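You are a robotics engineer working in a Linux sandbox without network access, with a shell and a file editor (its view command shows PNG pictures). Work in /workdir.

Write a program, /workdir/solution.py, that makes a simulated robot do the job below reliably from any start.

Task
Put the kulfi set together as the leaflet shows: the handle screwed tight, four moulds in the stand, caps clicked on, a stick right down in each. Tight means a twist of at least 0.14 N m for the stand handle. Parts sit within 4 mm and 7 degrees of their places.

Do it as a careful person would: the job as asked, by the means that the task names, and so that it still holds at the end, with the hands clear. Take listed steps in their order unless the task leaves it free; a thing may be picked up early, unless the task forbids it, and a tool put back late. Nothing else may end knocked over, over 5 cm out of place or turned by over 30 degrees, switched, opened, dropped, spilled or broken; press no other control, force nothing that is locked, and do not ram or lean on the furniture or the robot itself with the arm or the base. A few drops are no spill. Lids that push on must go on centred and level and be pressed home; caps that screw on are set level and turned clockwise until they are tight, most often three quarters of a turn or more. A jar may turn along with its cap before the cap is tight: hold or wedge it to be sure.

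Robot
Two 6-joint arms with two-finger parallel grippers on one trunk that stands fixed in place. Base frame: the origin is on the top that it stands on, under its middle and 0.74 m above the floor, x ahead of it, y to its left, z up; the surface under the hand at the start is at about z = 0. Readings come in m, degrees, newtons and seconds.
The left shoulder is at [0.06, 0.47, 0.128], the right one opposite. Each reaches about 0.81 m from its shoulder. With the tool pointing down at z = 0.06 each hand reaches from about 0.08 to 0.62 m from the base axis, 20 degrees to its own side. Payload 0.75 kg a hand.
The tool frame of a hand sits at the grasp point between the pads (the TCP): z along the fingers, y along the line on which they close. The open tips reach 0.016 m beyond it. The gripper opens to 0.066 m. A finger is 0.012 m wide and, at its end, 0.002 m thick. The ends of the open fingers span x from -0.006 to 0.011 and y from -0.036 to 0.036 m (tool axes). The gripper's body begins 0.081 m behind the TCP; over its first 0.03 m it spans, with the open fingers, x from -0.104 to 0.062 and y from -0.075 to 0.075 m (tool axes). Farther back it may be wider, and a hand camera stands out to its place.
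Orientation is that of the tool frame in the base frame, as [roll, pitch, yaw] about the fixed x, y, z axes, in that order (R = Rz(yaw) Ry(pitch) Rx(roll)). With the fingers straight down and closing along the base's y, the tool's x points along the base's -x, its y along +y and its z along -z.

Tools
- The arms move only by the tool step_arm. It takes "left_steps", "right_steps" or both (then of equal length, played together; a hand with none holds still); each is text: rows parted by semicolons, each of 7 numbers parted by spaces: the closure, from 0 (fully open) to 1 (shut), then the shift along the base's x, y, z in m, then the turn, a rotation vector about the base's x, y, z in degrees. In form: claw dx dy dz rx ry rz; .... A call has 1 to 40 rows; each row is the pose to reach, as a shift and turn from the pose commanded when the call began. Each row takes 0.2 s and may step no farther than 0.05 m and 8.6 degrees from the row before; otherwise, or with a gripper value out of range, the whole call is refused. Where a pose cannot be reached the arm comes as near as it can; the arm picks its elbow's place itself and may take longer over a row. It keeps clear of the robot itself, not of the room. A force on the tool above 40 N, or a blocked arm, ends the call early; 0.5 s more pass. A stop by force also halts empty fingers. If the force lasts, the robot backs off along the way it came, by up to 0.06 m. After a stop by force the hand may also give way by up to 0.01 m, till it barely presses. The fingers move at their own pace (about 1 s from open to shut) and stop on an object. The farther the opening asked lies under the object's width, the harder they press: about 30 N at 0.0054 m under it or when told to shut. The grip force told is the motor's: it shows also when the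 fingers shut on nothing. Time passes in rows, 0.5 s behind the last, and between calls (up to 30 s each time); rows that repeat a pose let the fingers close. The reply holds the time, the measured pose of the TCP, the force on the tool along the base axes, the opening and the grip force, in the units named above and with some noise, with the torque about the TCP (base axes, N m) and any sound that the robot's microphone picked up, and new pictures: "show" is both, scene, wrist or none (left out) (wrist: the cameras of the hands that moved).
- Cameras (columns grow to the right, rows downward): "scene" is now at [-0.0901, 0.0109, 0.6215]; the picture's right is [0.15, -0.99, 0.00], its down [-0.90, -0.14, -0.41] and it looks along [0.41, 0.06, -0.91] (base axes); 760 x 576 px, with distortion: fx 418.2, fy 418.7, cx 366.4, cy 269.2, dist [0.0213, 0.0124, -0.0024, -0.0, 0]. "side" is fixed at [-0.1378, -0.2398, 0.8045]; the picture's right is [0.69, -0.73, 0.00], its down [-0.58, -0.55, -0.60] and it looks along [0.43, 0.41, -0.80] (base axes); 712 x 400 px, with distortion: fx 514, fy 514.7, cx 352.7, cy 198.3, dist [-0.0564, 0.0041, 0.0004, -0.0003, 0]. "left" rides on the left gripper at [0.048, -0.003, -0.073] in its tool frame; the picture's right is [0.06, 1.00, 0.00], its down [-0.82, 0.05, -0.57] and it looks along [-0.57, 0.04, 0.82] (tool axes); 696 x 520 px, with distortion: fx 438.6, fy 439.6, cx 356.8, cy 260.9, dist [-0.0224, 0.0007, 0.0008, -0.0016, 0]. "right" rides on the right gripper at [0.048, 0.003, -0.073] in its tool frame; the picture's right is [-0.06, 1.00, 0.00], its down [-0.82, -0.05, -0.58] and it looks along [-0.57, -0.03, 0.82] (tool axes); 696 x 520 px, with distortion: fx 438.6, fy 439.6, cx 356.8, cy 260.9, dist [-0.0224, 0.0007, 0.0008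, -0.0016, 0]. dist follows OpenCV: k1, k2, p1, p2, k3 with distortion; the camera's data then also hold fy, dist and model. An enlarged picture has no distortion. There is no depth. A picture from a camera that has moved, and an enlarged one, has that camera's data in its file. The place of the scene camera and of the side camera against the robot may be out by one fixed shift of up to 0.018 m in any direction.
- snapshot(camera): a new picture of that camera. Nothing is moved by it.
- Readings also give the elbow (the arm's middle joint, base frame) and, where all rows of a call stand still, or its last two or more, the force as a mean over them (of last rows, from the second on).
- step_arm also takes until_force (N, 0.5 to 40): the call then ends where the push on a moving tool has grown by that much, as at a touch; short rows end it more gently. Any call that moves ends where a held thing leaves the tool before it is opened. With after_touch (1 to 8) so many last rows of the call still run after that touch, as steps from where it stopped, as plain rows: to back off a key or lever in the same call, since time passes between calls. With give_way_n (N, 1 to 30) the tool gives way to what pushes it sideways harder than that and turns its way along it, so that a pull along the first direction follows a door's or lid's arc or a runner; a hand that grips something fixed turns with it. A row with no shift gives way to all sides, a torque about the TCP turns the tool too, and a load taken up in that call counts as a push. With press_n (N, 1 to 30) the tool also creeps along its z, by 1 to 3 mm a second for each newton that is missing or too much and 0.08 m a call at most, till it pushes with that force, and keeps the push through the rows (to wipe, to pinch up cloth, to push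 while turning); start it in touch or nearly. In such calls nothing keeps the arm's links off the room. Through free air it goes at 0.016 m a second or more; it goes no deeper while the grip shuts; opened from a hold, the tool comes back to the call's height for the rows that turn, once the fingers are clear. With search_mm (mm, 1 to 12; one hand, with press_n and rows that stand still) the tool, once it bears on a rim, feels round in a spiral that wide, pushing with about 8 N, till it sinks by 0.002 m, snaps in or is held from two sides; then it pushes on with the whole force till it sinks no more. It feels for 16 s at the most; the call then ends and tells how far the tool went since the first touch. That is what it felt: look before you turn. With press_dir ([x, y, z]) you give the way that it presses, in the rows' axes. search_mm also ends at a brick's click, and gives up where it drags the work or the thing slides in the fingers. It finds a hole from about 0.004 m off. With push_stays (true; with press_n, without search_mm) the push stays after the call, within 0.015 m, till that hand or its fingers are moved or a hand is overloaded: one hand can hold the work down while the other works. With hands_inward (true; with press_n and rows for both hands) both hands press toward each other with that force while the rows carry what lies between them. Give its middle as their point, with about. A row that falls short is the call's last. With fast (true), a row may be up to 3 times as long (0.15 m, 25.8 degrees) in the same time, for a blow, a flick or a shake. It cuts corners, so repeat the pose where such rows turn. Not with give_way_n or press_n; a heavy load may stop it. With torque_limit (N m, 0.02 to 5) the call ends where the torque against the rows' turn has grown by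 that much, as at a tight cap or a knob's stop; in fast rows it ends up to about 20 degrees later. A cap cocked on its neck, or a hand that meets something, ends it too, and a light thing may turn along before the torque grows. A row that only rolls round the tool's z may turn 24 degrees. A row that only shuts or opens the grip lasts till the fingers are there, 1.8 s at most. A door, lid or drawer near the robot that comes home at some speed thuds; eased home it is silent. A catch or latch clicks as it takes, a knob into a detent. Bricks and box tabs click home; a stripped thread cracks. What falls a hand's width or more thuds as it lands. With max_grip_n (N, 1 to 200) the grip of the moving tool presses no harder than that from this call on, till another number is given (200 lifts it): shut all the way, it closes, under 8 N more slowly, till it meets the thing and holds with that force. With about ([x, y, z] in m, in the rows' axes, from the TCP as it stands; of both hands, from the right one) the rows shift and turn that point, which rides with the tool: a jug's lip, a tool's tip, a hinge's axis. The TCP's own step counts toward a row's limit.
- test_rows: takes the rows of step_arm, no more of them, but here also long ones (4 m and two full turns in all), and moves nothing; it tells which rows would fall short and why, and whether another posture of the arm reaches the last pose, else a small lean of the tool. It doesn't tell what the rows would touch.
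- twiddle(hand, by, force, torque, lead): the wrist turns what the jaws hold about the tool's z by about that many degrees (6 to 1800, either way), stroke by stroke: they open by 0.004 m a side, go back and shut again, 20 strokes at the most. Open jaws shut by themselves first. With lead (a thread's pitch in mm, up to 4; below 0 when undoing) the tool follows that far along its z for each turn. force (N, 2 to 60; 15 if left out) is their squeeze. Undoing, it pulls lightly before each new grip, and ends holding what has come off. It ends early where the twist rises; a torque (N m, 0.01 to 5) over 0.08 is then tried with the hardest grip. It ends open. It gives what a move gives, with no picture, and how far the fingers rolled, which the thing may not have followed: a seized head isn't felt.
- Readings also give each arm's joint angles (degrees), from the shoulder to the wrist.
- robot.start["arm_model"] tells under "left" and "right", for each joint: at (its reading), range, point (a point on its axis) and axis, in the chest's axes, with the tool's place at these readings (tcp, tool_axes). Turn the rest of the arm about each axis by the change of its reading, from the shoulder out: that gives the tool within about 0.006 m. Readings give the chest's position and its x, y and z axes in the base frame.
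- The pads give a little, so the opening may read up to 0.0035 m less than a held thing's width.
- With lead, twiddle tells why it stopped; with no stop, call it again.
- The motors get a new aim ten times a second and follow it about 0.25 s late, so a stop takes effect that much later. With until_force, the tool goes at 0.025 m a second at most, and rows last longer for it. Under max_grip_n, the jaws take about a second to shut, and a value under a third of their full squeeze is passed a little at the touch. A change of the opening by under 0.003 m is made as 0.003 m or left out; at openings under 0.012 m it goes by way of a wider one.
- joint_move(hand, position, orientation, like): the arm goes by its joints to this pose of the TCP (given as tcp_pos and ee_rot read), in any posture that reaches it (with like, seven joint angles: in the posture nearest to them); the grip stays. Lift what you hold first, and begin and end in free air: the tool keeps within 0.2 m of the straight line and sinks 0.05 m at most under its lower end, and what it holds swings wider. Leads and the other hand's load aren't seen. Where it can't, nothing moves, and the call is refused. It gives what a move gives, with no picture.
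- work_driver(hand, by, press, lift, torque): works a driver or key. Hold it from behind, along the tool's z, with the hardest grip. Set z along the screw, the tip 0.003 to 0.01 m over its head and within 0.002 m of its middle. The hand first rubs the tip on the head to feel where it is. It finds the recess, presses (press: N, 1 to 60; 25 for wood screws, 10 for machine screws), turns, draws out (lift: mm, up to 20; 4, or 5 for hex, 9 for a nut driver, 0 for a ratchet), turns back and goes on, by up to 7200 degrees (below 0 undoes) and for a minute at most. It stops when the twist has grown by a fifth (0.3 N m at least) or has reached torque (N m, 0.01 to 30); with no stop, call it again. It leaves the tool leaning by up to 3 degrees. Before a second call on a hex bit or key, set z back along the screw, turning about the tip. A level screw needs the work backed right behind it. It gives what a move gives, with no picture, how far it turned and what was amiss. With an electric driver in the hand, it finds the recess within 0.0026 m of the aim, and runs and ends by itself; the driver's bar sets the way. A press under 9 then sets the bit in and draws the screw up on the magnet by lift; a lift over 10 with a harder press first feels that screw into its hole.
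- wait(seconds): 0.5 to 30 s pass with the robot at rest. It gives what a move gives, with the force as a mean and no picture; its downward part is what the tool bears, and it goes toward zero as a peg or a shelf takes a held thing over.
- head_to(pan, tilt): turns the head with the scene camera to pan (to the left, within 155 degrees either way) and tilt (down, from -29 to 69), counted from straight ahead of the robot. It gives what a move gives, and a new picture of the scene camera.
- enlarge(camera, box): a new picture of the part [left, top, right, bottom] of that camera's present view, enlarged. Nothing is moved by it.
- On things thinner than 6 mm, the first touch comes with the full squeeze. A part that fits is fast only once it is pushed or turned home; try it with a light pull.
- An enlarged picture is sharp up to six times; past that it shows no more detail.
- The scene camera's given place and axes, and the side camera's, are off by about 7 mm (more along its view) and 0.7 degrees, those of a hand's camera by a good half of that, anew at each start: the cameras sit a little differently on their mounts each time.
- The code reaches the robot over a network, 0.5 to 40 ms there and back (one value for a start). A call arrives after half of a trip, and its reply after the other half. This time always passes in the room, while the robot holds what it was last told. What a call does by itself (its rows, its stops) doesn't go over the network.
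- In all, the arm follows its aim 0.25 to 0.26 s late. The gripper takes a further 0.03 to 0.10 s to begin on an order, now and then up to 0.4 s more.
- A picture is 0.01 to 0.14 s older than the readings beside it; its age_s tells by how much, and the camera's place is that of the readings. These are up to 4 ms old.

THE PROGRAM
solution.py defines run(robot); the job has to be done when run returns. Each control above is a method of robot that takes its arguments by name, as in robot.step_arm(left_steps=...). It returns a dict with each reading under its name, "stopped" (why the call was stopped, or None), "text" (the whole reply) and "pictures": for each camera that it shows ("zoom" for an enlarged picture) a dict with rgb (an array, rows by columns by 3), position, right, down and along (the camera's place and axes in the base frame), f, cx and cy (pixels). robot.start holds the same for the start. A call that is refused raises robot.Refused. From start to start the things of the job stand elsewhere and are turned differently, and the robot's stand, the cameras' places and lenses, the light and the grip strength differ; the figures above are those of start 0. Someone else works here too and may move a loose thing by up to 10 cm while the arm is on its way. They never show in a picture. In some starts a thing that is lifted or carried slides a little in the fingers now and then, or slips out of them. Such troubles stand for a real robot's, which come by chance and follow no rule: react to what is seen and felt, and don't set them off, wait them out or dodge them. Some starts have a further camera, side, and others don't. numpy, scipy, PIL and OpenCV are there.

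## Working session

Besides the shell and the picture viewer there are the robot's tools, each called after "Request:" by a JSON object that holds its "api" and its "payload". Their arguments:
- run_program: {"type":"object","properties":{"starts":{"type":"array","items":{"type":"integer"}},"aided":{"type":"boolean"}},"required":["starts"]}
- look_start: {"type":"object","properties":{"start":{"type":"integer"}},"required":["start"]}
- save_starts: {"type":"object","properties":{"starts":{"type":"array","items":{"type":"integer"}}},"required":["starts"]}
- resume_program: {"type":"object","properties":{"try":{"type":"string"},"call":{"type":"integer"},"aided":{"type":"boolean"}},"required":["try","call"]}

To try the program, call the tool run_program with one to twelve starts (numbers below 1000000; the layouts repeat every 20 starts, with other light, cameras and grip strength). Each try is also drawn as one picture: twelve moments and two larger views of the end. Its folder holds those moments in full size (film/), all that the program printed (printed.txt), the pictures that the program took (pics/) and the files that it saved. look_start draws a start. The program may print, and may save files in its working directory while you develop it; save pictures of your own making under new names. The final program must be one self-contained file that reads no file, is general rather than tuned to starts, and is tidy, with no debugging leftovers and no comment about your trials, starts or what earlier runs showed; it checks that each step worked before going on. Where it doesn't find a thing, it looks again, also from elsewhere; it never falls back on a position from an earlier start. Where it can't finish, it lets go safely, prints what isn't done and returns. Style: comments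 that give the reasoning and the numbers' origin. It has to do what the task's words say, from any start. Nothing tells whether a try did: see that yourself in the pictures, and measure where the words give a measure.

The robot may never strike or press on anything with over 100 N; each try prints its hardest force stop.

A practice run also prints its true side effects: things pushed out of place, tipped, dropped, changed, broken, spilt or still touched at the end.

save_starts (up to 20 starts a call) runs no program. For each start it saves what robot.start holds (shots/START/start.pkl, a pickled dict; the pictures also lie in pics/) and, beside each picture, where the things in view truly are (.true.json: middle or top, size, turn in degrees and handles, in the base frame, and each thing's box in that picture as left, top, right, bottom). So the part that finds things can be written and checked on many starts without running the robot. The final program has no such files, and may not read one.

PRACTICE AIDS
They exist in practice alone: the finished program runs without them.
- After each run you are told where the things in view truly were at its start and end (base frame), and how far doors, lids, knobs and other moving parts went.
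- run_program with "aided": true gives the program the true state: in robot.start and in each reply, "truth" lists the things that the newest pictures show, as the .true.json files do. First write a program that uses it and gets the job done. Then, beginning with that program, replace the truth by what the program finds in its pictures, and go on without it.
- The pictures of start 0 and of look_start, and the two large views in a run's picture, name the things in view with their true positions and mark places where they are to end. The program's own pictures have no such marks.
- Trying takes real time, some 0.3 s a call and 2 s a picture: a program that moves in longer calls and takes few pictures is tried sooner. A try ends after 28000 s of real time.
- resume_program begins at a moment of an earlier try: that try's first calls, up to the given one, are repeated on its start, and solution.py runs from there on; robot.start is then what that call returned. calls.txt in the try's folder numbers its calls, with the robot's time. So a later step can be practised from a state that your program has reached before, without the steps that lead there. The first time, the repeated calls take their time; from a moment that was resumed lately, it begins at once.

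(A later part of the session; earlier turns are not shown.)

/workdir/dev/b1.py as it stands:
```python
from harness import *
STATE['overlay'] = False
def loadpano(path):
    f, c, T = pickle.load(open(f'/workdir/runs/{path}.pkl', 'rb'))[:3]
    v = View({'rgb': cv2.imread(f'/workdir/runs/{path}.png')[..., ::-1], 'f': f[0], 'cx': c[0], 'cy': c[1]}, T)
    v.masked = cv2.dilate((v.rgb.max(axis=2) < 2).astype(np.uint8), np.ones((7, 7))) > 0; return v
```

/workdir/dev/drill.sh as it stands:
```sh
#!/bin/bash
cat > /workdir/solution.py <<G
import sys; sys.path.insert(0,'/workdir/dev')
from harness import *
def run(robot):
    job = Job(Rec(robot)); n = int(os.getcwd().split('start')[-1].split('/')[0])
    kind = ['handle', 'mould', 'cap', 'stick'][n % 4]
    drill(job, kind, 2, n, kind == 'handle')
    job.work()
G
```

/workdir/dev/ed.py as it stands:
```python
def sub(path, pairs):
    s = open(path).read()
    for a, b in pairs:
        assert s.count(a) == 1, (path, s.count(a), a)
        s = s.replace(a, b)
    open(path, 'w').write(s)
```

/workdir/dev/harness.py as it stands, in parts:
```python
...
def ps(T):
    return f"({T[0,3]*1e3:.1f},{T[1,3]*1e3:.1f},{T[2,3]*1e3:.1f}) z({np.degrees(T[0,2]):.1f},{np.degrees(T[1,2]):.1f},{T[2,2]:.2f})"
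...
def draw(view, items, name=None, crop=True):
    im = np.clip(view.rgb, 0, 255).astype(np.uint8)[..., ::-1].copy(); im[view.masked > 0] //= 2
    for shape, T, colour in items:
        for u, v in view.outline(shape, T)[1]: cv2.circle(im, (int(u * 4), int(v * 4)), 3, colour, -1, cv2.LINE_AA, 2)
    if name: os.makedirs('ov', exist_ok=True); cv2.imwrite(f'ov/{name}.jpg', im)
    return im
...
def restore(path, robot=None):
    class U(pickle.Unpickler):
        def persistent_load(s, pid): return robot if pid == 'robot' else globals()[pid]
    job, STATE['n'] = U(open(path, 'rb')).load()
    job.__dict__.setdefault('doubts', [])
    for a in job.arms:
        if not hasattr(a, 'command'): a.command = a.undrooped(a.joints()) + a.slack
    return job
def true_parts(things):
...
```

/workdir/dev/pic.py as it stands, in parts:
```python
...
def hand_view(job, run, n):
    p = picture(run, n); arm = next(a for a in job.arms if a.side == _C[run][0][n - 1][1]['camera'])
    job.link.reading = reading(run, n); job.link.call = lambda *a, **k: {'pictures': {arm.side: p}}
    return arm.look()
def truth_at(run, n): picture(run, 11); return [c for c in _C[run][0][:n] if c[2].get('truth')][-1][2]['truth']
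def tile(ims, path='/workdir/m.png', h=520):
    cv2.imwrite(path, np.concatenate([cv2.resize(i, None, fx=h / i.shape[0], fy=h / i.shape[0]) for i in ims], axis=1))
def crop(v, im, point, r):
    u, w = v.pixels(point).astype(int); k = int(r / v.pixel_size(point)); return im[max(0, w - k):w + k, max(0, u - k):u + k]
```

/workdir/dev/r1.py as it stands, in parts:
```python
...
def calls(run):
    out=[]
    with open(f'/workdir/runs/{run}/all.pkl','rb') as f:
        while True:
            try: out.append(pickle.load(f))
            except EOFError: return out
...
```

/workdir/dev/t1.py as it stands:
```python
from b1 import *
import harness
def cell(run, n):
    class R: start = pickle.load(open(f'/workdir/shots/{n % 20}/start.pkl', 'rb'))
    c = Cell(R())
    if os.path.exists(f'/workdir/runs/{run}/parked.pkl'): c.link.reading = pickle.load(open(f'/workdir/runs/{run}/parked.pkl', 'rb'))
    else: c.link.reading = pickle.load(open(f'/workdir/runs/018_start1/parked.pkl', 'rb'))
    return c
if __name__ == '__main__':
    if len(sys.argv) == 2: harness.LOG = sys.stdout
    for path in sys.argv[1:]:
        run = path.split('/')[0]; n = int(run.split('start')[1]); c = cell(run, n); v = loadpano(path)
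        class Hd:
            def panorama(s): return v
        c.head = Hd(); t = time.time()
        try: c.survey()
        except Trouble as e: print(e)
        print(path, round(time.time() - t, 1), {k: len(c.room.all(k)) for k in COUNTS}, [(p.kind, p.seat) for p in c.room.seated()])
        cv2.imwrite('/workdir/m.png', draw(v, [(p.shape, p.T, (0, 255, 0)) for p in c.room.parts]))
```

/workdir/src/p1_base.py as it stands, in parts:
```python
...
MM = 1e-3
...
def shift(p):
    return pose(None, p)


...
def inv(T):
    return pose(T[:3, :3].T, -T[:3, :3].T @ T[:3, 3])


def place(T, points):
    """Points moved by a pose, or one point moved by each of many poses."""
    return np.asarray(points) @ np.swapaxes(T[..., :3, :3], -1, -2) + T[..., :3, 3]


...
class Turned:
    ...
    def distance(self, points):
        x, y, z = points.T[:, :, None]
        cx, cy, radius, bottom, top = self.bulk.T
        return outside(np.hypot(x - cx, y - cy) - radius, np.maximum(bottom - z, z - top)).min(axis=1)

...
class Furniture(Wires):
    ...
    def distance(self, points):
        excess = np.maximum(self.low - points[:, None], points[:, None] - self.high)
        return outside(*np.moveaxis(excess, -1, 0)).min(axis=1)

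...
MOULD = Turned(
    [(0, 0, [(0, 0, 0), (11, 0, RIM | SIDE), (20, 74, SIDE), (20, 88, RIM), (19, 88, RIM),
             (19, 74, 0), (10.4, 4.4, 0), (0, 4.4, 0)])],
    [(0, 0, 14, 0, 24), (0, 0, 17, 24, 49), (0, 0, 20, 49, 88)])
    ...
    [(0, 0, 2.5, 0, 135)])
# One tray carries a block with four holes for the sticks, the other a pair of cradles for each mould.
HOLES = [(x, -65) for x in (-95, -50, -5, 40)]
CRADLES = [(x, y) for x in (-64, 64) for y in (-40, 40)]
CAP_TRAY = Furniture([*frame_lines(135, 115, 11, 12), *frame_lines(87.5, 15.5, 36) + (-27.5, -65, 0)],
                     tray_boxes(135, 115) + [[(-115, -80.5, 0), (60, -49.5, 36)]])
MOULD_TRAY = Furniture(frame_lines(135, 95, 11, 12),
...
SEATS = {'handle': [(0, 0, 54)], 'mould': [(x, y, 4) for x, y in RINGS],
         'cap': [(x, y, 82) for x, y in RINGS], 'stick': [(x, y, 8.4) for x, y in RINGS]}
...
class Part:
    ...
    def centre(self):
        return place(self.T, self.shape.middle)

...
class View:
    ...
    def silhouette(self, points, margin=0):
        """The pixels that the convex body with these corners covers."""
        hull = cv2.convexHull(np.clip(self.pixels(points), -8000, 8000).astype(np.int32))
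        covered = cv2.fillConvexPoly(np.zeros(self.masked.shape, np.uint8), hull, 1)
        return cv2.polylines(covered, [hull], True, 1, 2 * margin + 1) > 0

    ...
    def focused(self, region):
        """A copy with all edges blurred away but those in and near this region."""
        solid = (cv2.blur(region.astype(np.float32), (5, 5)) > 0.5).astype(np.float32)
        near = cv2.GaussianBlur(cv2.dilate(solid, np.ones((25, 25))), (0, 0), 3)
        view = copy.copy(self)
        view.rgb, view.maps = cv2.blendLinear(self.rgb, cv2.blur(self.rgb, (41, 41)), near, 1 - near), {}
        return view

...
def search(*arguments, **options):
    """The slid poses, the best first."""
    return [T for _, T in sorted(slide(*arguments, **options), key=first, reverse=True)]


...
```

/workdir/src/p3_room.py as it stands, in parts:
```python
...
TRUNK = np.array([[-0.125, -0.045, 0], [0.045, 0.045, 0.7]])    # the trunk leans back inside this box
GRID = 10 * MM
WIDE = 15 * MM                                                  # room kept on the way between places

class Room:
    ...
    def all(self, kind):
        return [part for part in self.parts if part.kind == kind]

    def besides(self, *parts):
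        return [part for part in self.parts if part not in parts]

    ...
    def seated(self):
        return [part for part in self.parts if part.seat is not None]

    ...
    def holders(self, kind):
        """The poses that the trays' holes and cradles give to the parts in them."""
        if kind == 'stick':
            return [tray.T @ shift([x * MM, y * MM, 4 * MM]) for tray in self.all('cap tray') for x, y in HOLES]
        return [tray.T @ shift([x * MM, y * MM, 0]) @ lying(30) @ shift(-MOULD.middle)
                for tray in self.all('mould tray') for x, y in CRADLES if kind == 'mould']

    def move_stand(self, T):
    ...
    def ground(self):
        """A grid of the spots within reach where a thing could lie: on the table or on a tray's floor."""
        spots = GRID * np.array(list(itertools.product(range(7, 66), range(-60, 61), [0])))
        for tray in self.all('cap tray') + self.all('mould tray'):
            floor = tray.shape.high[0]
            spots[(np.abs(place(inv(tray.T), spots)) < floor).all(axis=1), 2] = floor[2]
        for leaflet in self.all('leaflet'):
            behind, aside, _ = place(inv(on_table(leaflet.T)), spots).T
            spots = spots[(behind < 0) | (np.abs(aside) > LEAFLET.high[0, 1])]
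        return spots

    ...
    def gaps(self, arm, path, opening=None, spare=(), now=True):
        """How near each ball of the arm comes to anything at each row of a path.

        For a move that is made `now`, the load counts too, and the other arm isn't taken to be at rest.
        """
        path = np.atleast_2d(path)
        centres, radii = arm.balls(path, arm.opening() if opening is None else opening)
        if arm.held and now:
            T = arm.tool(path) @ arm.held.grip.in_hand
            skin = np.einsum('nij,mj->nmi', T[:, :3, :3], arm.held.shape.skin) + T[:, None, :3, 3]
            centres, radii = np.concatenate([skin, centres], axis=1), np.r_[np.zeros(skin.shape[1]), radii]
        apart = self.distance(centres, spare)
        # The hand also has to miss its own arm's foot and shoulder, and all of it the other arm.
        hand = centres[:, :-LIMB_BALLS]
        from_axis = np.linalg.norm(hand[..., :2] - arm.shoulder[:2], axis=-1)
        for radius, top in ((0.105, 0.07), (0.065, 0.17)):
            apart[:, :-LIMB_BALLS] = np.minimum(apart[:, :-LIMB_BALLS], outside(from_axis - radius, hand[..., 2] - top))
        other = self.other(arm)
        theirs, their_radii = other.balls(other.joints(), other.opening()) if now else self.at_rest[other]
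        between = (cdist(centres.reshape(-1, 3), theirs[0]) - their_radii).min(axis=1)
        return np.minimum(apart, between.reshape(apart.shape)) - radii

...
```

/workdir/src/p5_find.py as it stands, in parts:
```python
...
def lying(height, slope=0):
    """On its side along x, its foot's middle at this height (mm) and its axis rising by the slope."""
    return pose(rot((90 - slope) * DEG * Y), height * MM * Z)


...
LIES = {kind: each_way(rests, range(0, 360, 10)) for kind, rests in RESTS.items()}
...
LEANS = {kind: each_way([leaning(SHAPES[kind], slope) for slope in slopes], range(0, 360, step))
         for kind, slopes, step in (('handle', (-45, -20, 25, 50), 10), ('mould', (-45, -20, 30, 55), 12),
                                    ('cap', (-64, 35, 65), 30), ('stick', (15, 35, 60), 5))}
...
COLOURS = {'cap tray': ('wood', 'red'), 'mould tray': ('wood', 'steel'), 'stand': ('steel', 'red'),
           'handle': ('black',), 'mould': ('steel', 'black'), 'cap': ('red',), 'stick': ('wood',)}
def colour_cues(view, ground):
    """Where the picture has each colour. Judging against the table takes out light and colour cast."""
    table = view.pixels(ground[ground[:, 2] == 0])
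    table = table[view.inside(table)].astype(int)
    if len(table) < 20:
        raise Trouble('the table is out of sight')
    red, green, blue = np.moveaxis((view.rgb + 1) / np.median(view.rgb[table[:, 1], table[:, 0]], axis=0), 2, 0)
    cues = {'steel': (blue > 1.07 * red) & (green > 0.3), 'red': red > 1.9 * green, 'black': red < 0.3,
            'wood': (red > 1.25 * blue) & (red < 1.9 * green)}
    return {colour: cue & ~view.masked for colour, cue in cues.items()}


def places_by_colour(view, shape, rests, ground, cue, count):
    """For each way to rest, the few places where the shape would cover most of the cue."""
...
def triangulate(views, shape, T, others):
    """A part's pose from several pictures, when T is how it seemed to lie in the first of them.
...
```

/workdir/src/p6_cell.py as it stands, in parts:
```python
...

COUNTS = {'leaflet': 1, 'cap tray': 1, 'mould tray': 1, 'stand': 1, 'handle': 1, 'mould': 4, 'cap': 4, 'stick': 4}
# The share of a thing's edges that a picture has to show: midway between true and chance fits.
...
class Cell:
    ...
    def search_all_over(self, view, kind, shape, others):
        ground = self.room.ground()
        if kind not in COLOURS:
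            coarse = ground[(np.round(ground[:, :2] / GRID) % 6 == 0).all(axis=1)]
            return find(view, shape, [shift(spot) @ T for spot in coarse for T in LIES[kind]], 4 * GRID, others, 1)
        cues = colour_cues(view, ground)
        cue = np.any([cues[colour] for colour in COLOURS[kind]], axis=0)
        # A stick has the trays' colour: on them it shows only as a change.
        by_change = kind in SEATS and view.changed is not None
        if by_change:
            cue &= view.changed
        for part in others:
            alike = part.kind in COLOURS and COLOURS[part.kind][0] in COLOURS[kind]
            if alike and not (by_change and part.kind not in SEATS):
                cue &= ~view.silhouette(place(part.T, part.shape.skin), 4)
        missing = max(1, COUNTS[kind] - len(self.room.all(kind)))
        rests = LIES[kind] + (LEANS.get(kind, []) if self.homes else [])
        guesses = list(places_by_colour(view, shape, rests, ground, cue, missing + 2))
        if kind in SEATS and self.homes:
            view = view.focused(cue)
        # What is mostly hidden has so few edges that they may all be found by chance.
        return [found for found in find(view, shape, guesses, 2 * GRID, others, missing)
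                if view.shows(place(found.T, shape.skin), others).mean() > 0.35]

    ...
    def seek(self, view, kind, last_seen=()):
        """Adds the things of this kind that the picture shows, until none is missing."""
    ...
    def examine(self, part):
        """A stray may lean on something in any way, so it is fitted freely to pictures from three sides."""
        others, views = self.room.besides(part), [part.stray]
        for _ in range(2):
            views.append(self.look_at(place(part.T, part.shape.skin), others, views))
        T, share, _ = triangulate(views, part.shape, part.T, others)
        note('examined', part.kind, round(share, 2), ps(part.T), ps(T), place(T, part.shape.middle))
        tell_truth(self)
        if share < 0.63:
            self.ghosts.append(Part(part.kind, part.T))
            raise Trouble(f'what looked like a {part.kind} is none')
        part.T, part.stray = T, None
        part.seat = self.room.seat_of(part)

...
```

View /workdir/m.png

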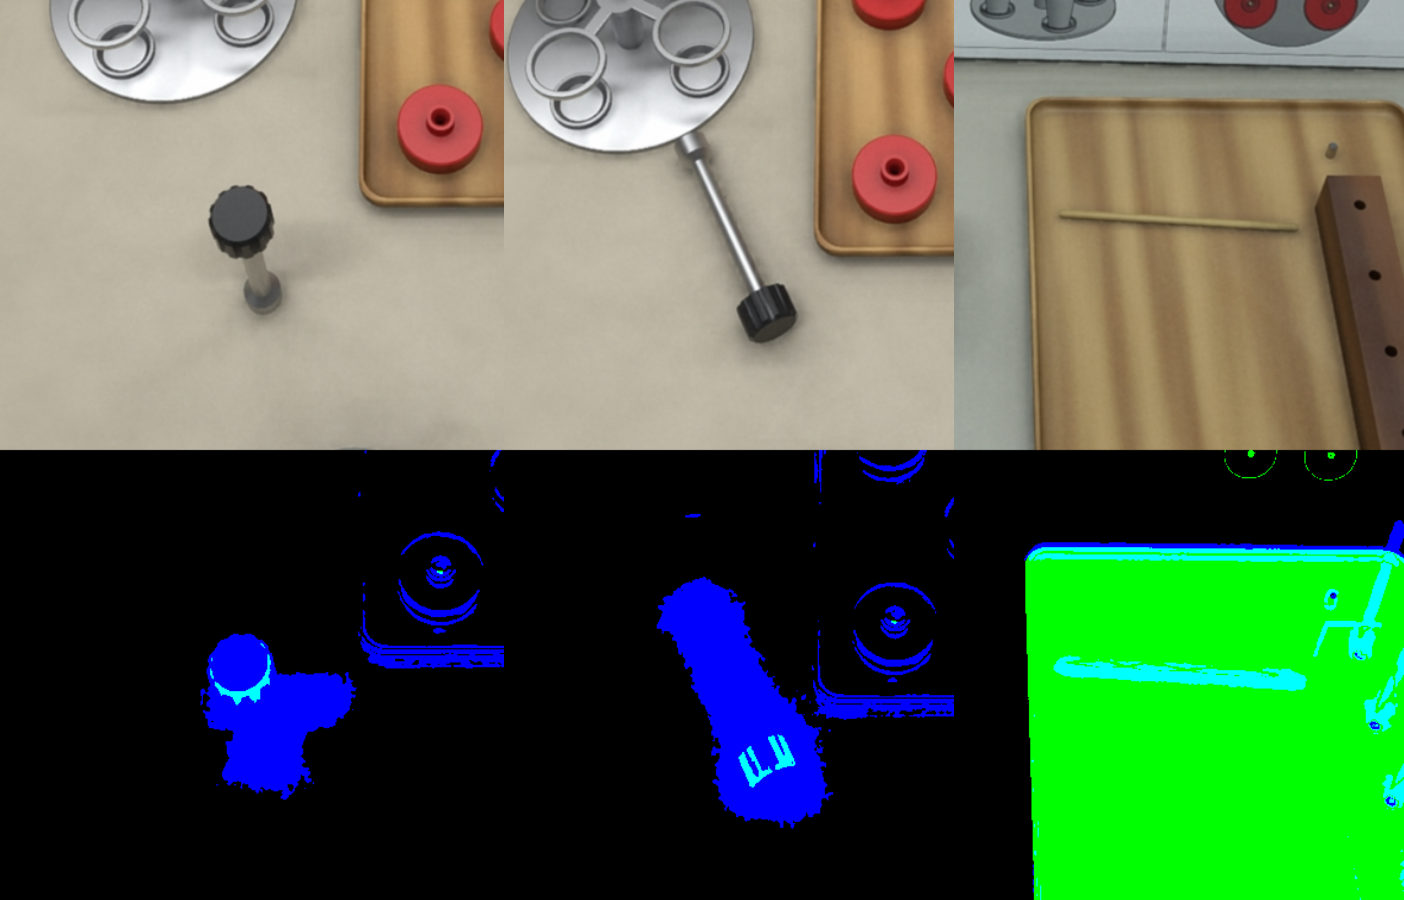

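```bash
cd /workdir && python - <<'E'
import sys; sys.path.insert(0,'dev')
from ed import sub
s=open('src/p6_cell.py').read()
a=s.index("        cues = colour_cues(view, ground)"); b=s.index("        # What is mostly hidden has")
s=s[:a]+'''        by_change = kind in SEATS and view.changed is not None
        unexplained = view.changed.copy() if by_change else np.ones_like(view.masked)
        for part in others:
            if part.kind in COLOURS and COLOURS[part.kind][0] in COLOURS[kind]:
                # A stick has the trays' colour: on their floors it shows only as a change.
                bodies = part.shape.skin.reshape(-1, 8, 3)[1:] if by_change and 'tray' in part.kind else [part.shape.skin]
                for body in bodies:
                    unexplained &= ~view.silhouette(place(part.T, body), 4)
        cues = colour_cues(view, ground)
        cue = unexplained & np.any([cues[colour] for colour in COLOURS[kind]], axis=0)
        missing, rests = max(1, COUNTS[kind] - len(self.room.all(kind))), LIES[kind]
        if kind in SEATS and self.homes:
            view, rests = view.focused(unexplained), rests + LEANS[kind]
        guesses = list(places_by_colour(view, shape, rests, ground, cue, missing + 2))
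'''+s[b:]
open('src/p6_cell.py','w').write(s)
sub('src/p6_cell.py', [
('''        if share < 0.63:
''','''        # A tray's rim passes for a stick from all sides, but no part lies inside another thing.
        axis = place(T, np.outer(np.linspace(0, part.shape.height, 9), Z))
        inside = part.kind == 'stick' and np.median(self.room.distance(axis, [part, *self.room.seated()])) < -1 * MM
        if share < 0.63 or inside:
'''),
])
sub('src/p5_find.py', [
(""" 'red': red > 1.9 * green, 'black': red < 0.3,
            'wood': (red > 1.25 * blue) & (red < 1.9 * green)}""",
""" 'black': (red < 0.42) & (red < 1.25 * blue),
            'red': red > 1.9 * green, 'wood': (red > 1.25 * blue) & (red < 1.9 * green)}"""),
])
sub('src/p1_base.py', [
("""+ [[(-115, -80.5, 0), (60, -49.5, 36)]])""","""+ [[(-115, -80.5, 0), (60, -49.5, 36)], [(95, -68, 0), (101, -62, 16)]])"""),
("""# One tray carries a block with four holes for the sticks, the other a pair of cradles for each mould.
""","""# One tray carries a block with four holes for the sticks and a peg for the handle, the other a
# pair of cradles for each mould.
"""),
])
E
cd dev; timeout 550 python s1.py
```

```text
023_start120 112 3.1s old [('handle', [-3, 0, 0])] new [('handle', [-3, 0, 0], np.float64(1.0))] missing 0
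023_start120 142 3.3s old [('handle', [-2, 0, -1])] new [('handle', [-1, -2, 0], np.float64(0.04))] missing 0
023_start120 584 1.7s old [('cap', [-2, 1, 1])] new [('cap', [-2, 1, 0], np.float64(1.0))] missing 0
023_start122 467 1.8s old [('cap', [1, 0, 0])] new [('cap', [1, 1, 0], np.float64(1.0))] missing 0
023_start123 551 4.9s old [('stick', [-8, 6, 18])] new [('stick', [4, 1, 0], np.float64(0.0))] missing 0
023_start123 664 4.5s old [('stick', [-23, 22, 38])] new [('stick', [3, 1, 0], np.float64(0.0))] missing 0
023_start123 693 4.6s old [('stick', [-22, 22, 39])] new [('stick', [3, 1, 1], np.float64(-0.0))] missing 0
023_start123 722 4.6s old [('stick', [-23, 25, 39])] new [('stick', [2, 1, 1], np.float64(-0.0))] missing 0
023_start125 310 3.6s old [('mould', [0, 3, -2])] new [('mould', [0, 2, -2], np.float64(0.12))] missing 0
023_start127 328 3.5s old [('mould', [-32, 27, -3])] new [('mould', [-13, 1, 18], np.float64(0.49))] missing 0
023_start127 343 3.5s old [('mould', [4, 30, -31])] new [('mould', [-13, 1, 18], np.float64(0.49))] missing 0
023_start127 361 3.4s old [('mould', [-4, 0, 1])] new [('mould', [-12, 1, 17], np.float64(0.5))] missing 0
023_start128 91 3.2s old [('handle', [37, -33, -53])] new [('handle', [-8, -5, 0], np.float64(1.0))] missing 0
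023_start128 119 0.2s old [] new [('handle', [36, -32, -51], np.float64(0.09))] missing 0
023_start128 178 0.0s old [] new [] missing 0
023_start128 191 0.2s old [] new [('handle', [38, -33, -51], np.float64(0.09))] missing 0
023_start130 414 1.9s old [('cap', [-5, 0, 0])] new [('cap', [-5, 0, 1], np.float64(1.0))] missing 0
023_start131 552 5.0s old [('stick', [21, -9, 32])] new [('stick', [12, -5, -6], np.float64(-0.02))] missing 0
```

```bash
cd /workdir && python - <<'E'
import sys; sys.path.insert(0,'dev')
from ed import sub
sub('src/p6_cell.py', [
('''        # A tray's rim passes for a stick from all sides, but no part lies inside another thing.
        axis = place(T, np.outer(np.linspace(0, part.shape.height, 9), Z))
        inside = part.kind == 'stick' and np.median(self.room.distance(axis, [part, *self.room.seated()])) < -1 * MM
        if share < 0.63 or inside:
''','''        if share < 0.63:
'''),
])
E
cat > dev/s3.py <<'E'
from pic import *
import harness
ims = []
for f in sorted(glob.glob('/workdir/runs/023_*/log.txt')):
    run = f.split('/')[-2]; ck = None
    for l in open(f):
        if 'checkpoint' in l: ck = int(l.split()[-1])
        if 'examined' not in l: continue
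        n = int(l[1:].split()[0]); job = restore(f'/workdir/runs/{run}/ck_{ck}.pkl'); room = job.room
        old = next(p for p in room.parts if p.stray); C = calls(run)
        shots = [i + 1 for i, c in enumerate(C[:n]) if c[0] == 'snapshot' and c[1]['camera'] != 'scene'][-2:]
        try: views = [old.stray] + [hand_view(job, run, k) for k in shots]
        except AssertionError as e: print(run, 'no pictures', e); continue
        truth = [q for q in true_parts(truth_at(run, n + 1)) if q.kind == old.kind]
        room.parts.remove(old); others = list(room.parts); job.ghosts = []; job.seek(old.stray, old.kind)
        for part in [old] + room.besides(*others)[:1]:
            t = time.time(); T, share, count = triangulate(views, part.shape, part.T, others)
            c = place(T, part.shape.middle)
            print(run, n, part.kind, l.split()[4], f'-> {share:.2f}/{count}', min(([round(x * 1e3) for x in c - q.centre()] for q in truth), key=np.linalg.norm), ps(T), f'{time.time() - t:.1f}s', flush=True)
E
cd dev; timeout 550 python s3.py
```

```text
023_start120 116 handle 0.81 -> 0.81/229 [-2, 0, -2] (126.2,49.0,-1.1) z(0.3,-0.1,1.00) 3.8s
023_start120 116 handle 0.81 -> 0.81/229 [-2, 0, -2] (126.2,49.0,-1.1) z(0.3,-0.1,1.00) 3.7s
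023_start120 146 handle 0.78 -> 0.79/301 [-2, 0, -2] (238.2,72.8,6.6) z(-51.4,-25.2,0.05) 3.9s
023_start120 146 handle 0.78 -> 0.79/301 [-2, 0, -2] (238.2,72.8,6.6) z(-51.4,-25.2,0.05) 4.1s
023_start120 588 cap 0.78 -> 0.78/443 [-1, 1, 0] (356.3,-47.2,4.4) z(-0.5,-0.4,1.00) 4.8s
023_start120 588 cap 0.78 -> 0.78/443 [-1, 1, 0] (356.3,-47.2,4.4) z(-0.4,-0.4,1.00) 4.9s
023_start122 471 cap 0.82 -> 0.82/249 [2, 0, -1] (336.6,-186.9,3.2) z(-1.9,0.3,1.00) 3.9s
023_start122 471 cap 0.82 -> 0.82/250 [2, 0, -1] (336.6,-186.8,3.2) z(-1.9,0.3,1.00) 4.0s
023_start123 556 stick 0.8 -> 0.81/288 [5, 1, -1] (361.1,-201.7,5.0) z(3.8,57.2,0.00) 3.9s
023_start123 556 stick 0.8 -> 0.81/288 [5, 1, -1] (370.0,-67.0,5.1) z(-3.7,-57.2,-0.00) 3.8s
023_start123 668 stick 0.76 -> 0.81/307 [3, 0, -1] (360.7,-202.2,5.2) z(3.9,57.2,0.00) 4.1s
023_start123 668 stick 0.76 -> 0.81/306 [3, 0, -1] (360.7,-202.2,5.2) z(3.9,57.2,0.00) 3.8s
023_start123 697 stick 0.75 -> 0.81/242 [4, 1, -1] (365.5,-66.8,4.7) z(-3.4,-57.2,0.01) 4.2s
023_start123 697 stick 0.75 -> 0.81/240 [4, 1, -1] (357.4,-201.6,6.0) z(3.4,57.2,-0.01) 4.1s
023_start123 726 stick 0.74 -> 0.80/244 [3, 1, -1] (364.4,-66.8,4.6) z(-3.5,-57.2,0.01) 4.3s
023_start123 726 stick 0.74 -> 0.80/245 [3, 1, -1] (356.1,-201.6,6.5) z(3.5,57.2,-0.01) 4.2s
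023_start125 314 mould 0.83 -> 0.83/306 [-1, 1, 0] (275.2,192.6,10.9) z(-50.0,27.2,0.12) 4.1s
023_start125 314 mould 0.83 -> 0.83/306 [-1, 1, 0] (275.2,192.6,10.9) z(-50.0,27.2,0.12) 4.2s
023_start127 332 mould 0.52 -> 0.54/260 [-24, 23, -3] (265.7,39.3,20.3) z(29.5,37.2,0.56) 5.2s
023_start127 332 mould 0.52 -> 0.72/229 [-3, 0, 1] (164.8,69.2,11.6) z(35.7,-44.3,0.12) 3.5s
023_start127 347 mould 0.57 -> 0.60/322 [11, 24, -32] (350.0,34.2,10.0) z(-34.5,45.0,0.14) 5.2s
023_start127 347 mould 0.57 -> 0.82/148 [-2, 1, 0] (164.8,69.6,10.4) z(36.1,-43.9,0.13) 3.2s
023_start127 365 mould 0.78 -> 0.78/301 [-4, 0, 1] (163.8,68.7,11.7) z(36.1,-43.9,0.13) 4.2s
023_start127 365 mould 0.78 -> 0.77/302 [-4, 0, 1] (163.8,68.7,11.6) z(36.1,-43.9,0.13) 4.1s
023_start128 95 handle 0.59 -> 0.79/329 [-6, -5, -1] (343.9,-280.7,4.2) z(6.5,2.9,0.99) 5.3s
023_start128 95 handle 0.59 -> 0.79/329 [-6, -5, -1] (343.9,-280.7,4.2) z(6.5,2.9,0.99) 5.3s
023_start130 418 cap 0.81 -> 0.82/227 [-5, 0, 0] (268.8,-83.1,3.6) z(-2.3,1.8,1.00) 4.8s
023_start130 418 cap 0.81 -> 0.81/228 [-5, 0, 0] (268.8,-83.1,3.5) z(-2.3,1.8,1.00) 4.5s
023_start131 556 stick 0.81 -> 0.79/194 [8, -4, -4] (525.8,-349.5,12.4) z(-49.9,28.0,-0.07) 3.5s
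023_start131 556 stick 0.81 -> 0.79/193 [2, -1, -2] (402.8,-280.6,5.1) z(49.8,-28.0,0.07) 3.4s
```

```bash
cd /workdir && sed -i 's/if share < 0.63:/if share < 0.65:/' src/p6_cell.py && cat dev/h1.py && cd dev && (timeout 280 python h1.py 2>&1 | tail -20) & cd /workdir/dev; /usr/bin/time -v timeout 500 python t1.py $(cd ../runs; ls 023_start*/pano11.png 022_start*/pano66.png | sed 's/.png//') 2>&1 | grep -E "pano|Maximum res|not"; wait
```

```text
from b1 import *
from collections import defaultdict
S = defaultdict(list)
for run in sorted(glob.glob('/workdir/runs/022_*') + glob.glob('/workdir/runs/019_start2')):
    ns = sorted(int(f.split('truth')[-1][:-4]) for f in glob.glob(run + '/truth*.pkl'))
    if not ns: continue
    job0 = restore(f'{run}/ck_{ns[0]}.pkl')
    for n in [ns[0], *ns[1:][:1], *ns[2:][-1:]]:
        if not os.path.exists(f'{run}/pano{n-1}.png'): continue
        job = restore(f'{run}/ck_{n}.pkl'); room = job.room; v = loadpano(f'{os.path.basename(run)}/pano{n-1}')
        for a in job.arms: a.mask(v)
        truth = true_parts(pickle.load(open(f'{run}/truth{n}.pkl', 'rb')))
        for kind in SEATS:
            H = [('holder', T) for T in room.holders(kind)] + [('home', p.T) for p in job0.room.all(kind) if kind in ('cap', 'handle')]
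            under = {'cap': 'mould', 'stick': 'cap'}.get(kind)
            H += [('seat', room.seat_pose(kind, s)) for s in range(len(SEATS[kind])) if not under or room.on_seat(under, s)]
            for name, T in H:
                P = Part(kind, T); there = any(t.kind == kind and np.linalg.norm(t.centre() - P.centre()) < .012 for t in truth)
                others = [p for p in room.parts if not (p.kind == kind and np.linalg.norm(p.centre() - P.centre()) < .012)]
                f = find(v, SHAPES[kind], [T], 4 * MM, others, 1)
                S[kind, name, there].append(round(f[0][1] * 100) if f else 0)
                if name == "seat" and f and (not there and f[0][1] > .55 or there and f[0][1] < .66 and not (kind == "mould" and len([p for p in room.all("cap") if p.seat is not None]))): print(run[-8:], n, kind, there, round(f[0][1], 2), gs(T, f[0][0]), len(room.seated()))
for k in sorted(S): print(k, sorted(S[k])[:8] if k[2] else sorted(S[k])[-8:])
start105 607 stick True 0.0 [-1.6 -2.9  0. ]mm [-0. -0. -0.]deg 13
start111 67 mould False 0.59 [-0.3 -1.2  0.5]mm [ 2.2  2.  -0.1]deg 0
start113 288 mould False 0.57 [-2.2  0.7  0.9]mm [ 0.3  1.1 -0.1]deg 3
('cap', 'home', False) [22, 23, 23, 24, 26, 27, 28, 64]
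('cap', 'home', True) [75, 75, 76, 76, 76, 76, 76, 76]
('cap', 'seat', False) [33, 33, 35, 38, 39, 39, 47, 49]
('cap', 'seat', True) [73, 73, 73, 73, 74, 74, 75, 75]
('handle', 'home', False) [17, 21, 27, 27, 28, 29, 29, 29]
('handle', 'home', True) [71, 72, 72, 73, 73, 73, 74, 75]
('handle', 'seat', False) [21, 22, 25, 26, 26, 32, 33, 34]
('handle', 'seat', True) [68, 72, 73, 73, 74, 75, 75, 76]
('mould', 'holder', False) [44, 45, 45, 45, 45, 45, 46, 47]
('mould', 'holder', True) [73, 74, 74, 74, 75, 75, 75, 75]
('mould', 'seat', False) [50, 50, 50, 52, 54, 55, 57, 59]
('mould', 'seat', True) [0, 0, 0, 0, 0, 0, 0, 0]
('stick', 'holder', False) [27, 28, 28, 29, 30, 30, 32, 33]
('stick', 'holder', True) [66, 66, 66, 67, 67, 67, 68, 68]
('stick', 'seat', False) [15, 24, 25, 30, 35, 37, 37, 47]
('stick', 'seat', True) [0, 73, 73, 73, 76, 78, 79, 79]
```

```bash
cd /workdir/dev; cat >> t1.py <<'E'
    import resource; print('peak MB', resource.getrusage(resource.RUSAGE_SELF).ru_maxrss // 1024)
E
(timeout 550 python t1.py $(cd ../runs; ls 023_start*/pano11.png | sed 's/.png//') > /tmp/a.txt 2>&1 &  timeout 550 python t1.py $(cd ../runs; ls 022_start*/pano66.png 018_start*/pano11.png | sed 's/.png//') > /tmp/b.txt 2>&1; wait); cat /tmp/a.txt /tmp/b.txt | sed "s/'leaflet': 1, 'cap tray': 1, 'mould tray': 1, 'stand': 1, 'handle': 1, 'mould': 4, 'cap': 4, 'stick': 4/ALL/"
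```

```text
023_start120/pano11 11.2 {ALL} []
023_start121/pano11 11.4 {ALL} []
023_start122/pano11 11.4 {ALL} []
023_start123/pano11 11.8 {ALL} []
023_start124/pano11 11.9 {ALL} []
023_start125/pano11 11.6 {'leaflet': 1, 'cap tray': 1, 'mould tray': 1, 'stand': 1, 'handle': 0, 'mould': 4, 'cap': 4, 'stick': 4} []
023_start126/pano11 11.8 {ALL} []
023_start127/pano11 10.1 {ALL} []
023_start128/pano11 9.9 {ALL} []
023_start129/pano11 10.6 {ALL} []
023_start130/pano11 11.2 {ALL} []
023_start131/pano11 11.3 {ALL} []
peak MB 313
022_start101/pano66 11.5 {ALL} []
022_start103/pano66 11.1 {ALL} []
022_start104/pano66 11.2 {ALL} []
022_start105/pano66 11.8 {ALL} []
022_start111/pano66 10.8 {ALL} []
022_start113/pano66 11.3 {ALL} []
022_start118/pano66 10.9 {ALL} []
peak MB 295ls: cannot access '018_start*/pano11.png': No such file or directory
```

```bash
cd /workdir/dev; python t1.py 023_start125/pano11 | grep -E "handle" | cut -c1-400; grep -m2 "searched handle" ../runs/023_start125/log.txt | cut -c1-300; cat > s4.py <<'E'
from t1 import *
ims=[]
for p in ['023_start125/pano11','023_start120/pano11','023_start121/pano11','023_start129/pano11']:
    run=p.split('/')[0]; job=restore(f'/workdir/runs/{run}/ck_67.pkl'); v=loadpano(p); h=job.room.all('handle')[0]
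    cues=colour_cues(v,job.room.ground()); v.T=job.overview.T
    im=draw(v,[]); ims.append(np.concatenate([crop(v,x,h.centre(),.11) for x in (im,np.dstack([cues['black']*255]*3).astype(np.uint8))]))
tile(ims,h=700)
E
python s4.py
```

```text
[0 0s] hinted handle 0.22/127 (366.4,202.1,54.3) z(0.4,0.0,1.00)
[0 0s] searched handle 0.54/79 (460.2,-109.5,10.8) z(55.8,-13.0,0.02) 0.46/82 (456.4,-114.3,10.1) z(55.2,-15.4,0.01) 0.44/66 (477.6,-145.8,9.8) z(57.1,4.3,0.02) 0.41/77 (592.2,-143.3,10.4) z(-57.3,0.4,0.03) 0.24/75 (169.3,-503.3,9.5) z(-0.1,57.2,0.04) 0.25/121 (167.6,-407.4,9.8) z(-36.3,44.3,0.04)
023_start125/pano11 11.5 {'leaflet': 1, 'cap tray': 1, 'mould tray': 1, 'stand': 1, 'handle': 0, 'mould': 4, 'cap': 4, 'stick': 4} []
[11 12s] searched handle 0.73 (470.1,-111.9,2.6) z(-0.8,-0.5,1.00) 0.62 (462.7,-109.8,10.2) z(55.7,-13.4,0.03) 0.48 (590.8,-143.8,8.5) z(-57.2,0.9,0.06) 0.42 (506.6,456.2,14.8) z(-57.2,-2.4,0.02) 0.30 (14.9,-346.9,9.6) z(57.2,1.7,0.04) 0.27 (168.8,-503.1,9.7) z(0.3,57.3,0.04)
[66 125s] searched handle 0.74 (461.3,-125.8,3.8) z(-0.2,-0.1,1.00) 0.66 (454.8,-123.8,10.6) z(55.8,-13.0,0.02) 0.56 (571.1,-145.5,9.6) z(-56.6,8.4,0.04) 0.54 (564.7,-160.6,8.0) z(-54.9,16.0,0.05) 0.43 (587.9,-156.6,10.0) z(-57.3,0.2,0.03) 0.36 (504.9,-125.4,-0.2) z(0.4,0.9,1.00)Traceback (most recent call last):
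  File "/workdir/dev/s4.py", line 6, in <module>
    im=draw(v,[]); ims.append(np.concatenate([crop(v,x,h.centre(),.11) for x in (im,np.dstack([cues['black']*255]*3).astype(np.uint8))]))
                                              ^^^^
NameError: name 'crop' is not defined
```

View /workdir/m.png

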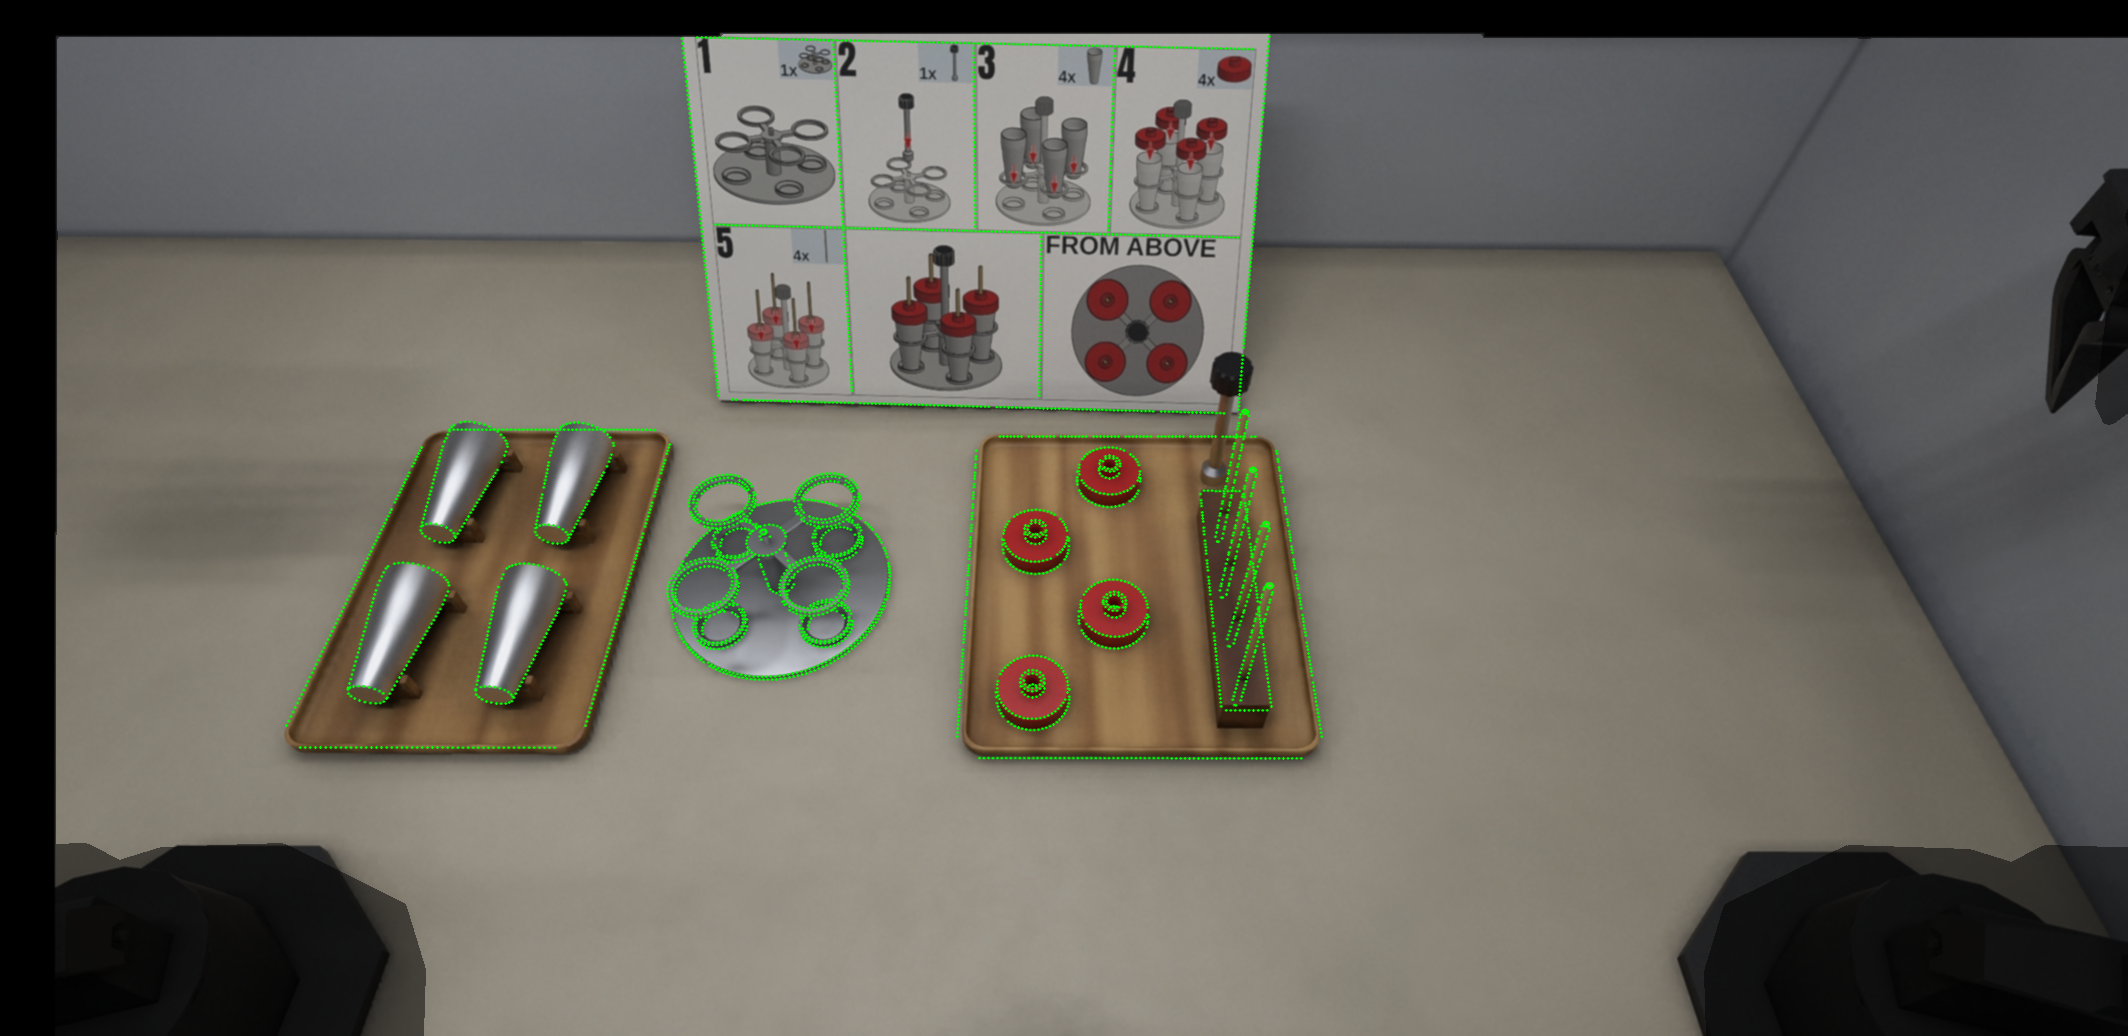

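```bash
cd /workdir && python - <<'E'
import sys; sys.path.insert(0,'dev')
from ed import sub
sub('src/p3_room.py', [
('''        """The poses that the trays' holes and cradles give to the parts in them."""
        if kind == 'stick':
            return [tray.T @ shift([x * MM, y * MM, 4 * MM]) for tray in self.all('cap tray') for x, y in HOLES]
        return [tray.T @ shift([x * MM, y * MM, 0]) @ lying(30) @ shift(-MOULD.middle)
                for tray in self.all('mould tray') for x, y in CRADLES if kind == 'mould']
''','''        """The poses that the trays' cradles, holes and peg give to the parts in them."""
        if kind == 'mould':
            return [tray.T @ shift([x * MM, y * MM, 0]) @ lying(30) @ shift(-MOULD.middle)
                    for tray in self.all('mould tray') for x, y in CRADLES]
        return [tray.T @ shift([x * MM, y * MM, 4 * MM])
                for tray in self.all('cap tray') for x, y in {'stick': HOLES, 'handle': [PEG]}.get(kind, ())]
'''),
('''range(-60, 61), [0])))
''','''range(-60, 61), [0])))
        spots = spots[cdist(spots[:, :2], [arm.shoulder[:2] for arm in self.arms]).min(axis=1) > FOOT + 2 * GRID]
'''),
('''((0.105, 0.07), (0.065, 0.17))''','''((FOOT, 0.07), (0.065, 0.17))'''),
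('''GRID = 10 * MM
''','''FOOT = 0.105                                                    # the radius of an arm's foot
GRID = 10 * MM
'''),
])
sub('src/p1_base.py', [
('''HOLES = [(x, -65) for x in (-95, -50, -5, 40)]
''','''HOLES, PEG = [(x, -65) for x in (-95, -50, -5, 40)], (98, -65)
'''),
("""[[(-115, -80.5, 0), (60, -49.5, 36)], [(95, -68, 0), (101, -62, 16)]])""","""[[(-115, -80.5, 0), (60, -49.5, 36)], [(95, -68, 0), (101, -62, 16)]])"""),
])
E
cd dev; python t1.py 023_start125/pano11 | grep -E "handle" | cut -c1-400; python - <<'E'
from pic import *
import harness
for run in sorted(glob.glob('/workdir/runs/02[23]_*')):
    ck=sorted(int(f.split('_')[-1][:-4]) for f in glob.glob(run+'/ck_*.pkl'))[0]
    job=restore(f'{run}/ck_{ck}.pkl'); r=job.room
    print((1e3*(inv(r.all('cap tray')[0].T)@r.all('handle')[0].T)[:3,3]).round(1), end=' ')
E
```

```text
[0 0s] hinted handle 0.70/108 (469.8,-111.7,3.1) z(-0.9,-0.6,1.00) 0.22/127 (366.4,202.1,54.3) z(0.4,0.0,1.00)
[0 0s] seek handle (469.8,-111.7,3.1) z(-0.9,-0.6,1.00) None 
023_start125/pano11 9.3 {'leaflet': 1, 'cap tray': 1, 'mould tray': 1, 'stand': 1, 'handle': 1, 'mould': 4, 'cap': 4, 'stick': 4} []
[ 97.6 -64.8   4.3] [ 98.5 -64.9   3.5] [ 99.2 -65.4   2.5] [ 97.1 -64.7   4.7] [ 98.9 -65.4   3. ] [ 98.2 -65.2   4. ] [ 99.2 -65.6   2.9] [ 98.  -64.8   4.4] [ 98.2 -64.7   3.7] [ 97.9 -64.9   3.9] [ 98.4 -64.7   4.1] [ 98.4 -65.    3.6] [ 98.1 -65.    3.9] [ 98.3 -64.8   3.8] [ 98.2 -65.1   4. ] [ 98.5 -65.    3.7] [ 98.5 -65.4   3.9] [ 98.7 -64.9   3.6] [ 98.2 -64.9   3.7] [ 98.2 -64.9   4.1] 
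```

```bash
cd /workdir/runs; python - <<'E'
import glob,re
import numpy as np
for f in sorted(glob.glob('02[23]_*/log.txt')):
    out=[]; first=False
    for l in open(f):
        if 'gripped' in l: first=True
        m=re.search(r'in hand (\w+) (\S+) \[(.*?)\]mm \[(.*?)\]deg',l)
        if m:
            d=np.array(m[3].split(),float); r=np.array(m[4].split(),float)
            if abs(r[1])>3.5 or (not first and np.linalg.norm(d)>3) or float(m[2])<0.6: out.append(f"{l.split()[0][1:]}:{m[1]}{'1' if first else '2'} {m[2]} {np.linalg.norm(d):.0f}mm {r[1]:.0f}d")
            first=False
    print(f[:12],'; '.join(out))
E
```

```text
022_start101 
022_start103 236:mould2 0.82 5mm 0d
022_start104 296:mould2 0.8 7mm -1d; 543:stick2 0.81 4mm 1d
022_start105 486:stick2 0.82 4mm 2d
022_start107 542:cap2 0.77 1mm -9d
022_start111 293:mould2 0.77 8mm -4d; 517:stick2 0.84 3mm 1d
022_start113 232:mould1 0.79 7mm 4d; 315:mould2 0.7 5mm -2d
022_start118 321:mould2 0.75 4mm -1d; 562:stick2 0.84 5mm 2d
023_start120 644:stick2 0.83 6mm 2d
023_start121 319:mould2 0.8 6mm 4d
023_start122 225:mould2 0.78 5mm 2d; 276:mould2 0.8 6mm 3d; 300:mould2 0.71 8mm -4d; 325:mould2 0.8 10mm 3d
023_start123 570:stick2 0.82 5mm 2d; 768:stick2 0.81 5mm 2d
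023_start124 329:mould2 0.77 4mm 0d; 578:stick2 0.83 7mm 3d
023_start125 296:mould1 0.75 21mm -16d; 377:mould2 0.74 5mm -2d
023_start126 
023_start127 285:mould1 0.74 7mm 4d; 311:mould2 0.71 8mm -4d
023_start128 
023_start129 548:stick2 0.82 6mm 2d
023_start130 317:mould2 0.76 3mm 2d; 583:stick2 0.84 4mm 1d
023_start131 
```

```bash
cd /workdir; sed -i 's/drill(job, kind, 2, n/drill(job, kind, 3, n/' dev/drill.sh; dev/drill.sh; cat solution.py; cd dev; timeout 500 python mock.py 3 2>&1 | tail -5
```

```text
import sys; sys.path.insert(0,'/workdir/dev')
from harness import *
def run(robot):
    job = Job(Rec(robot)); n = int(os.getcwd().split('start')[-1].split('/')[0])
    kind = ['handle', 'mould', 'cap', 'stick'][n % 4]
    drill(job, kind, 3, n, kind == 'handle')
    job.work()
3 [0.3  0.07] 103s cpu 607s 337 h6.9R45>T h0.6L0>0 m2.5L60>1 m2.6L60>2 m2.8L75>3 m8.3L90>T m0.9R45>0 c1.9R20>3 c2.1R35>0 c2.4L20>2 c3.0L20>1 s0.5R45>0 s0.6R45>3 s1.4R45>2 s7.0L60>1
```

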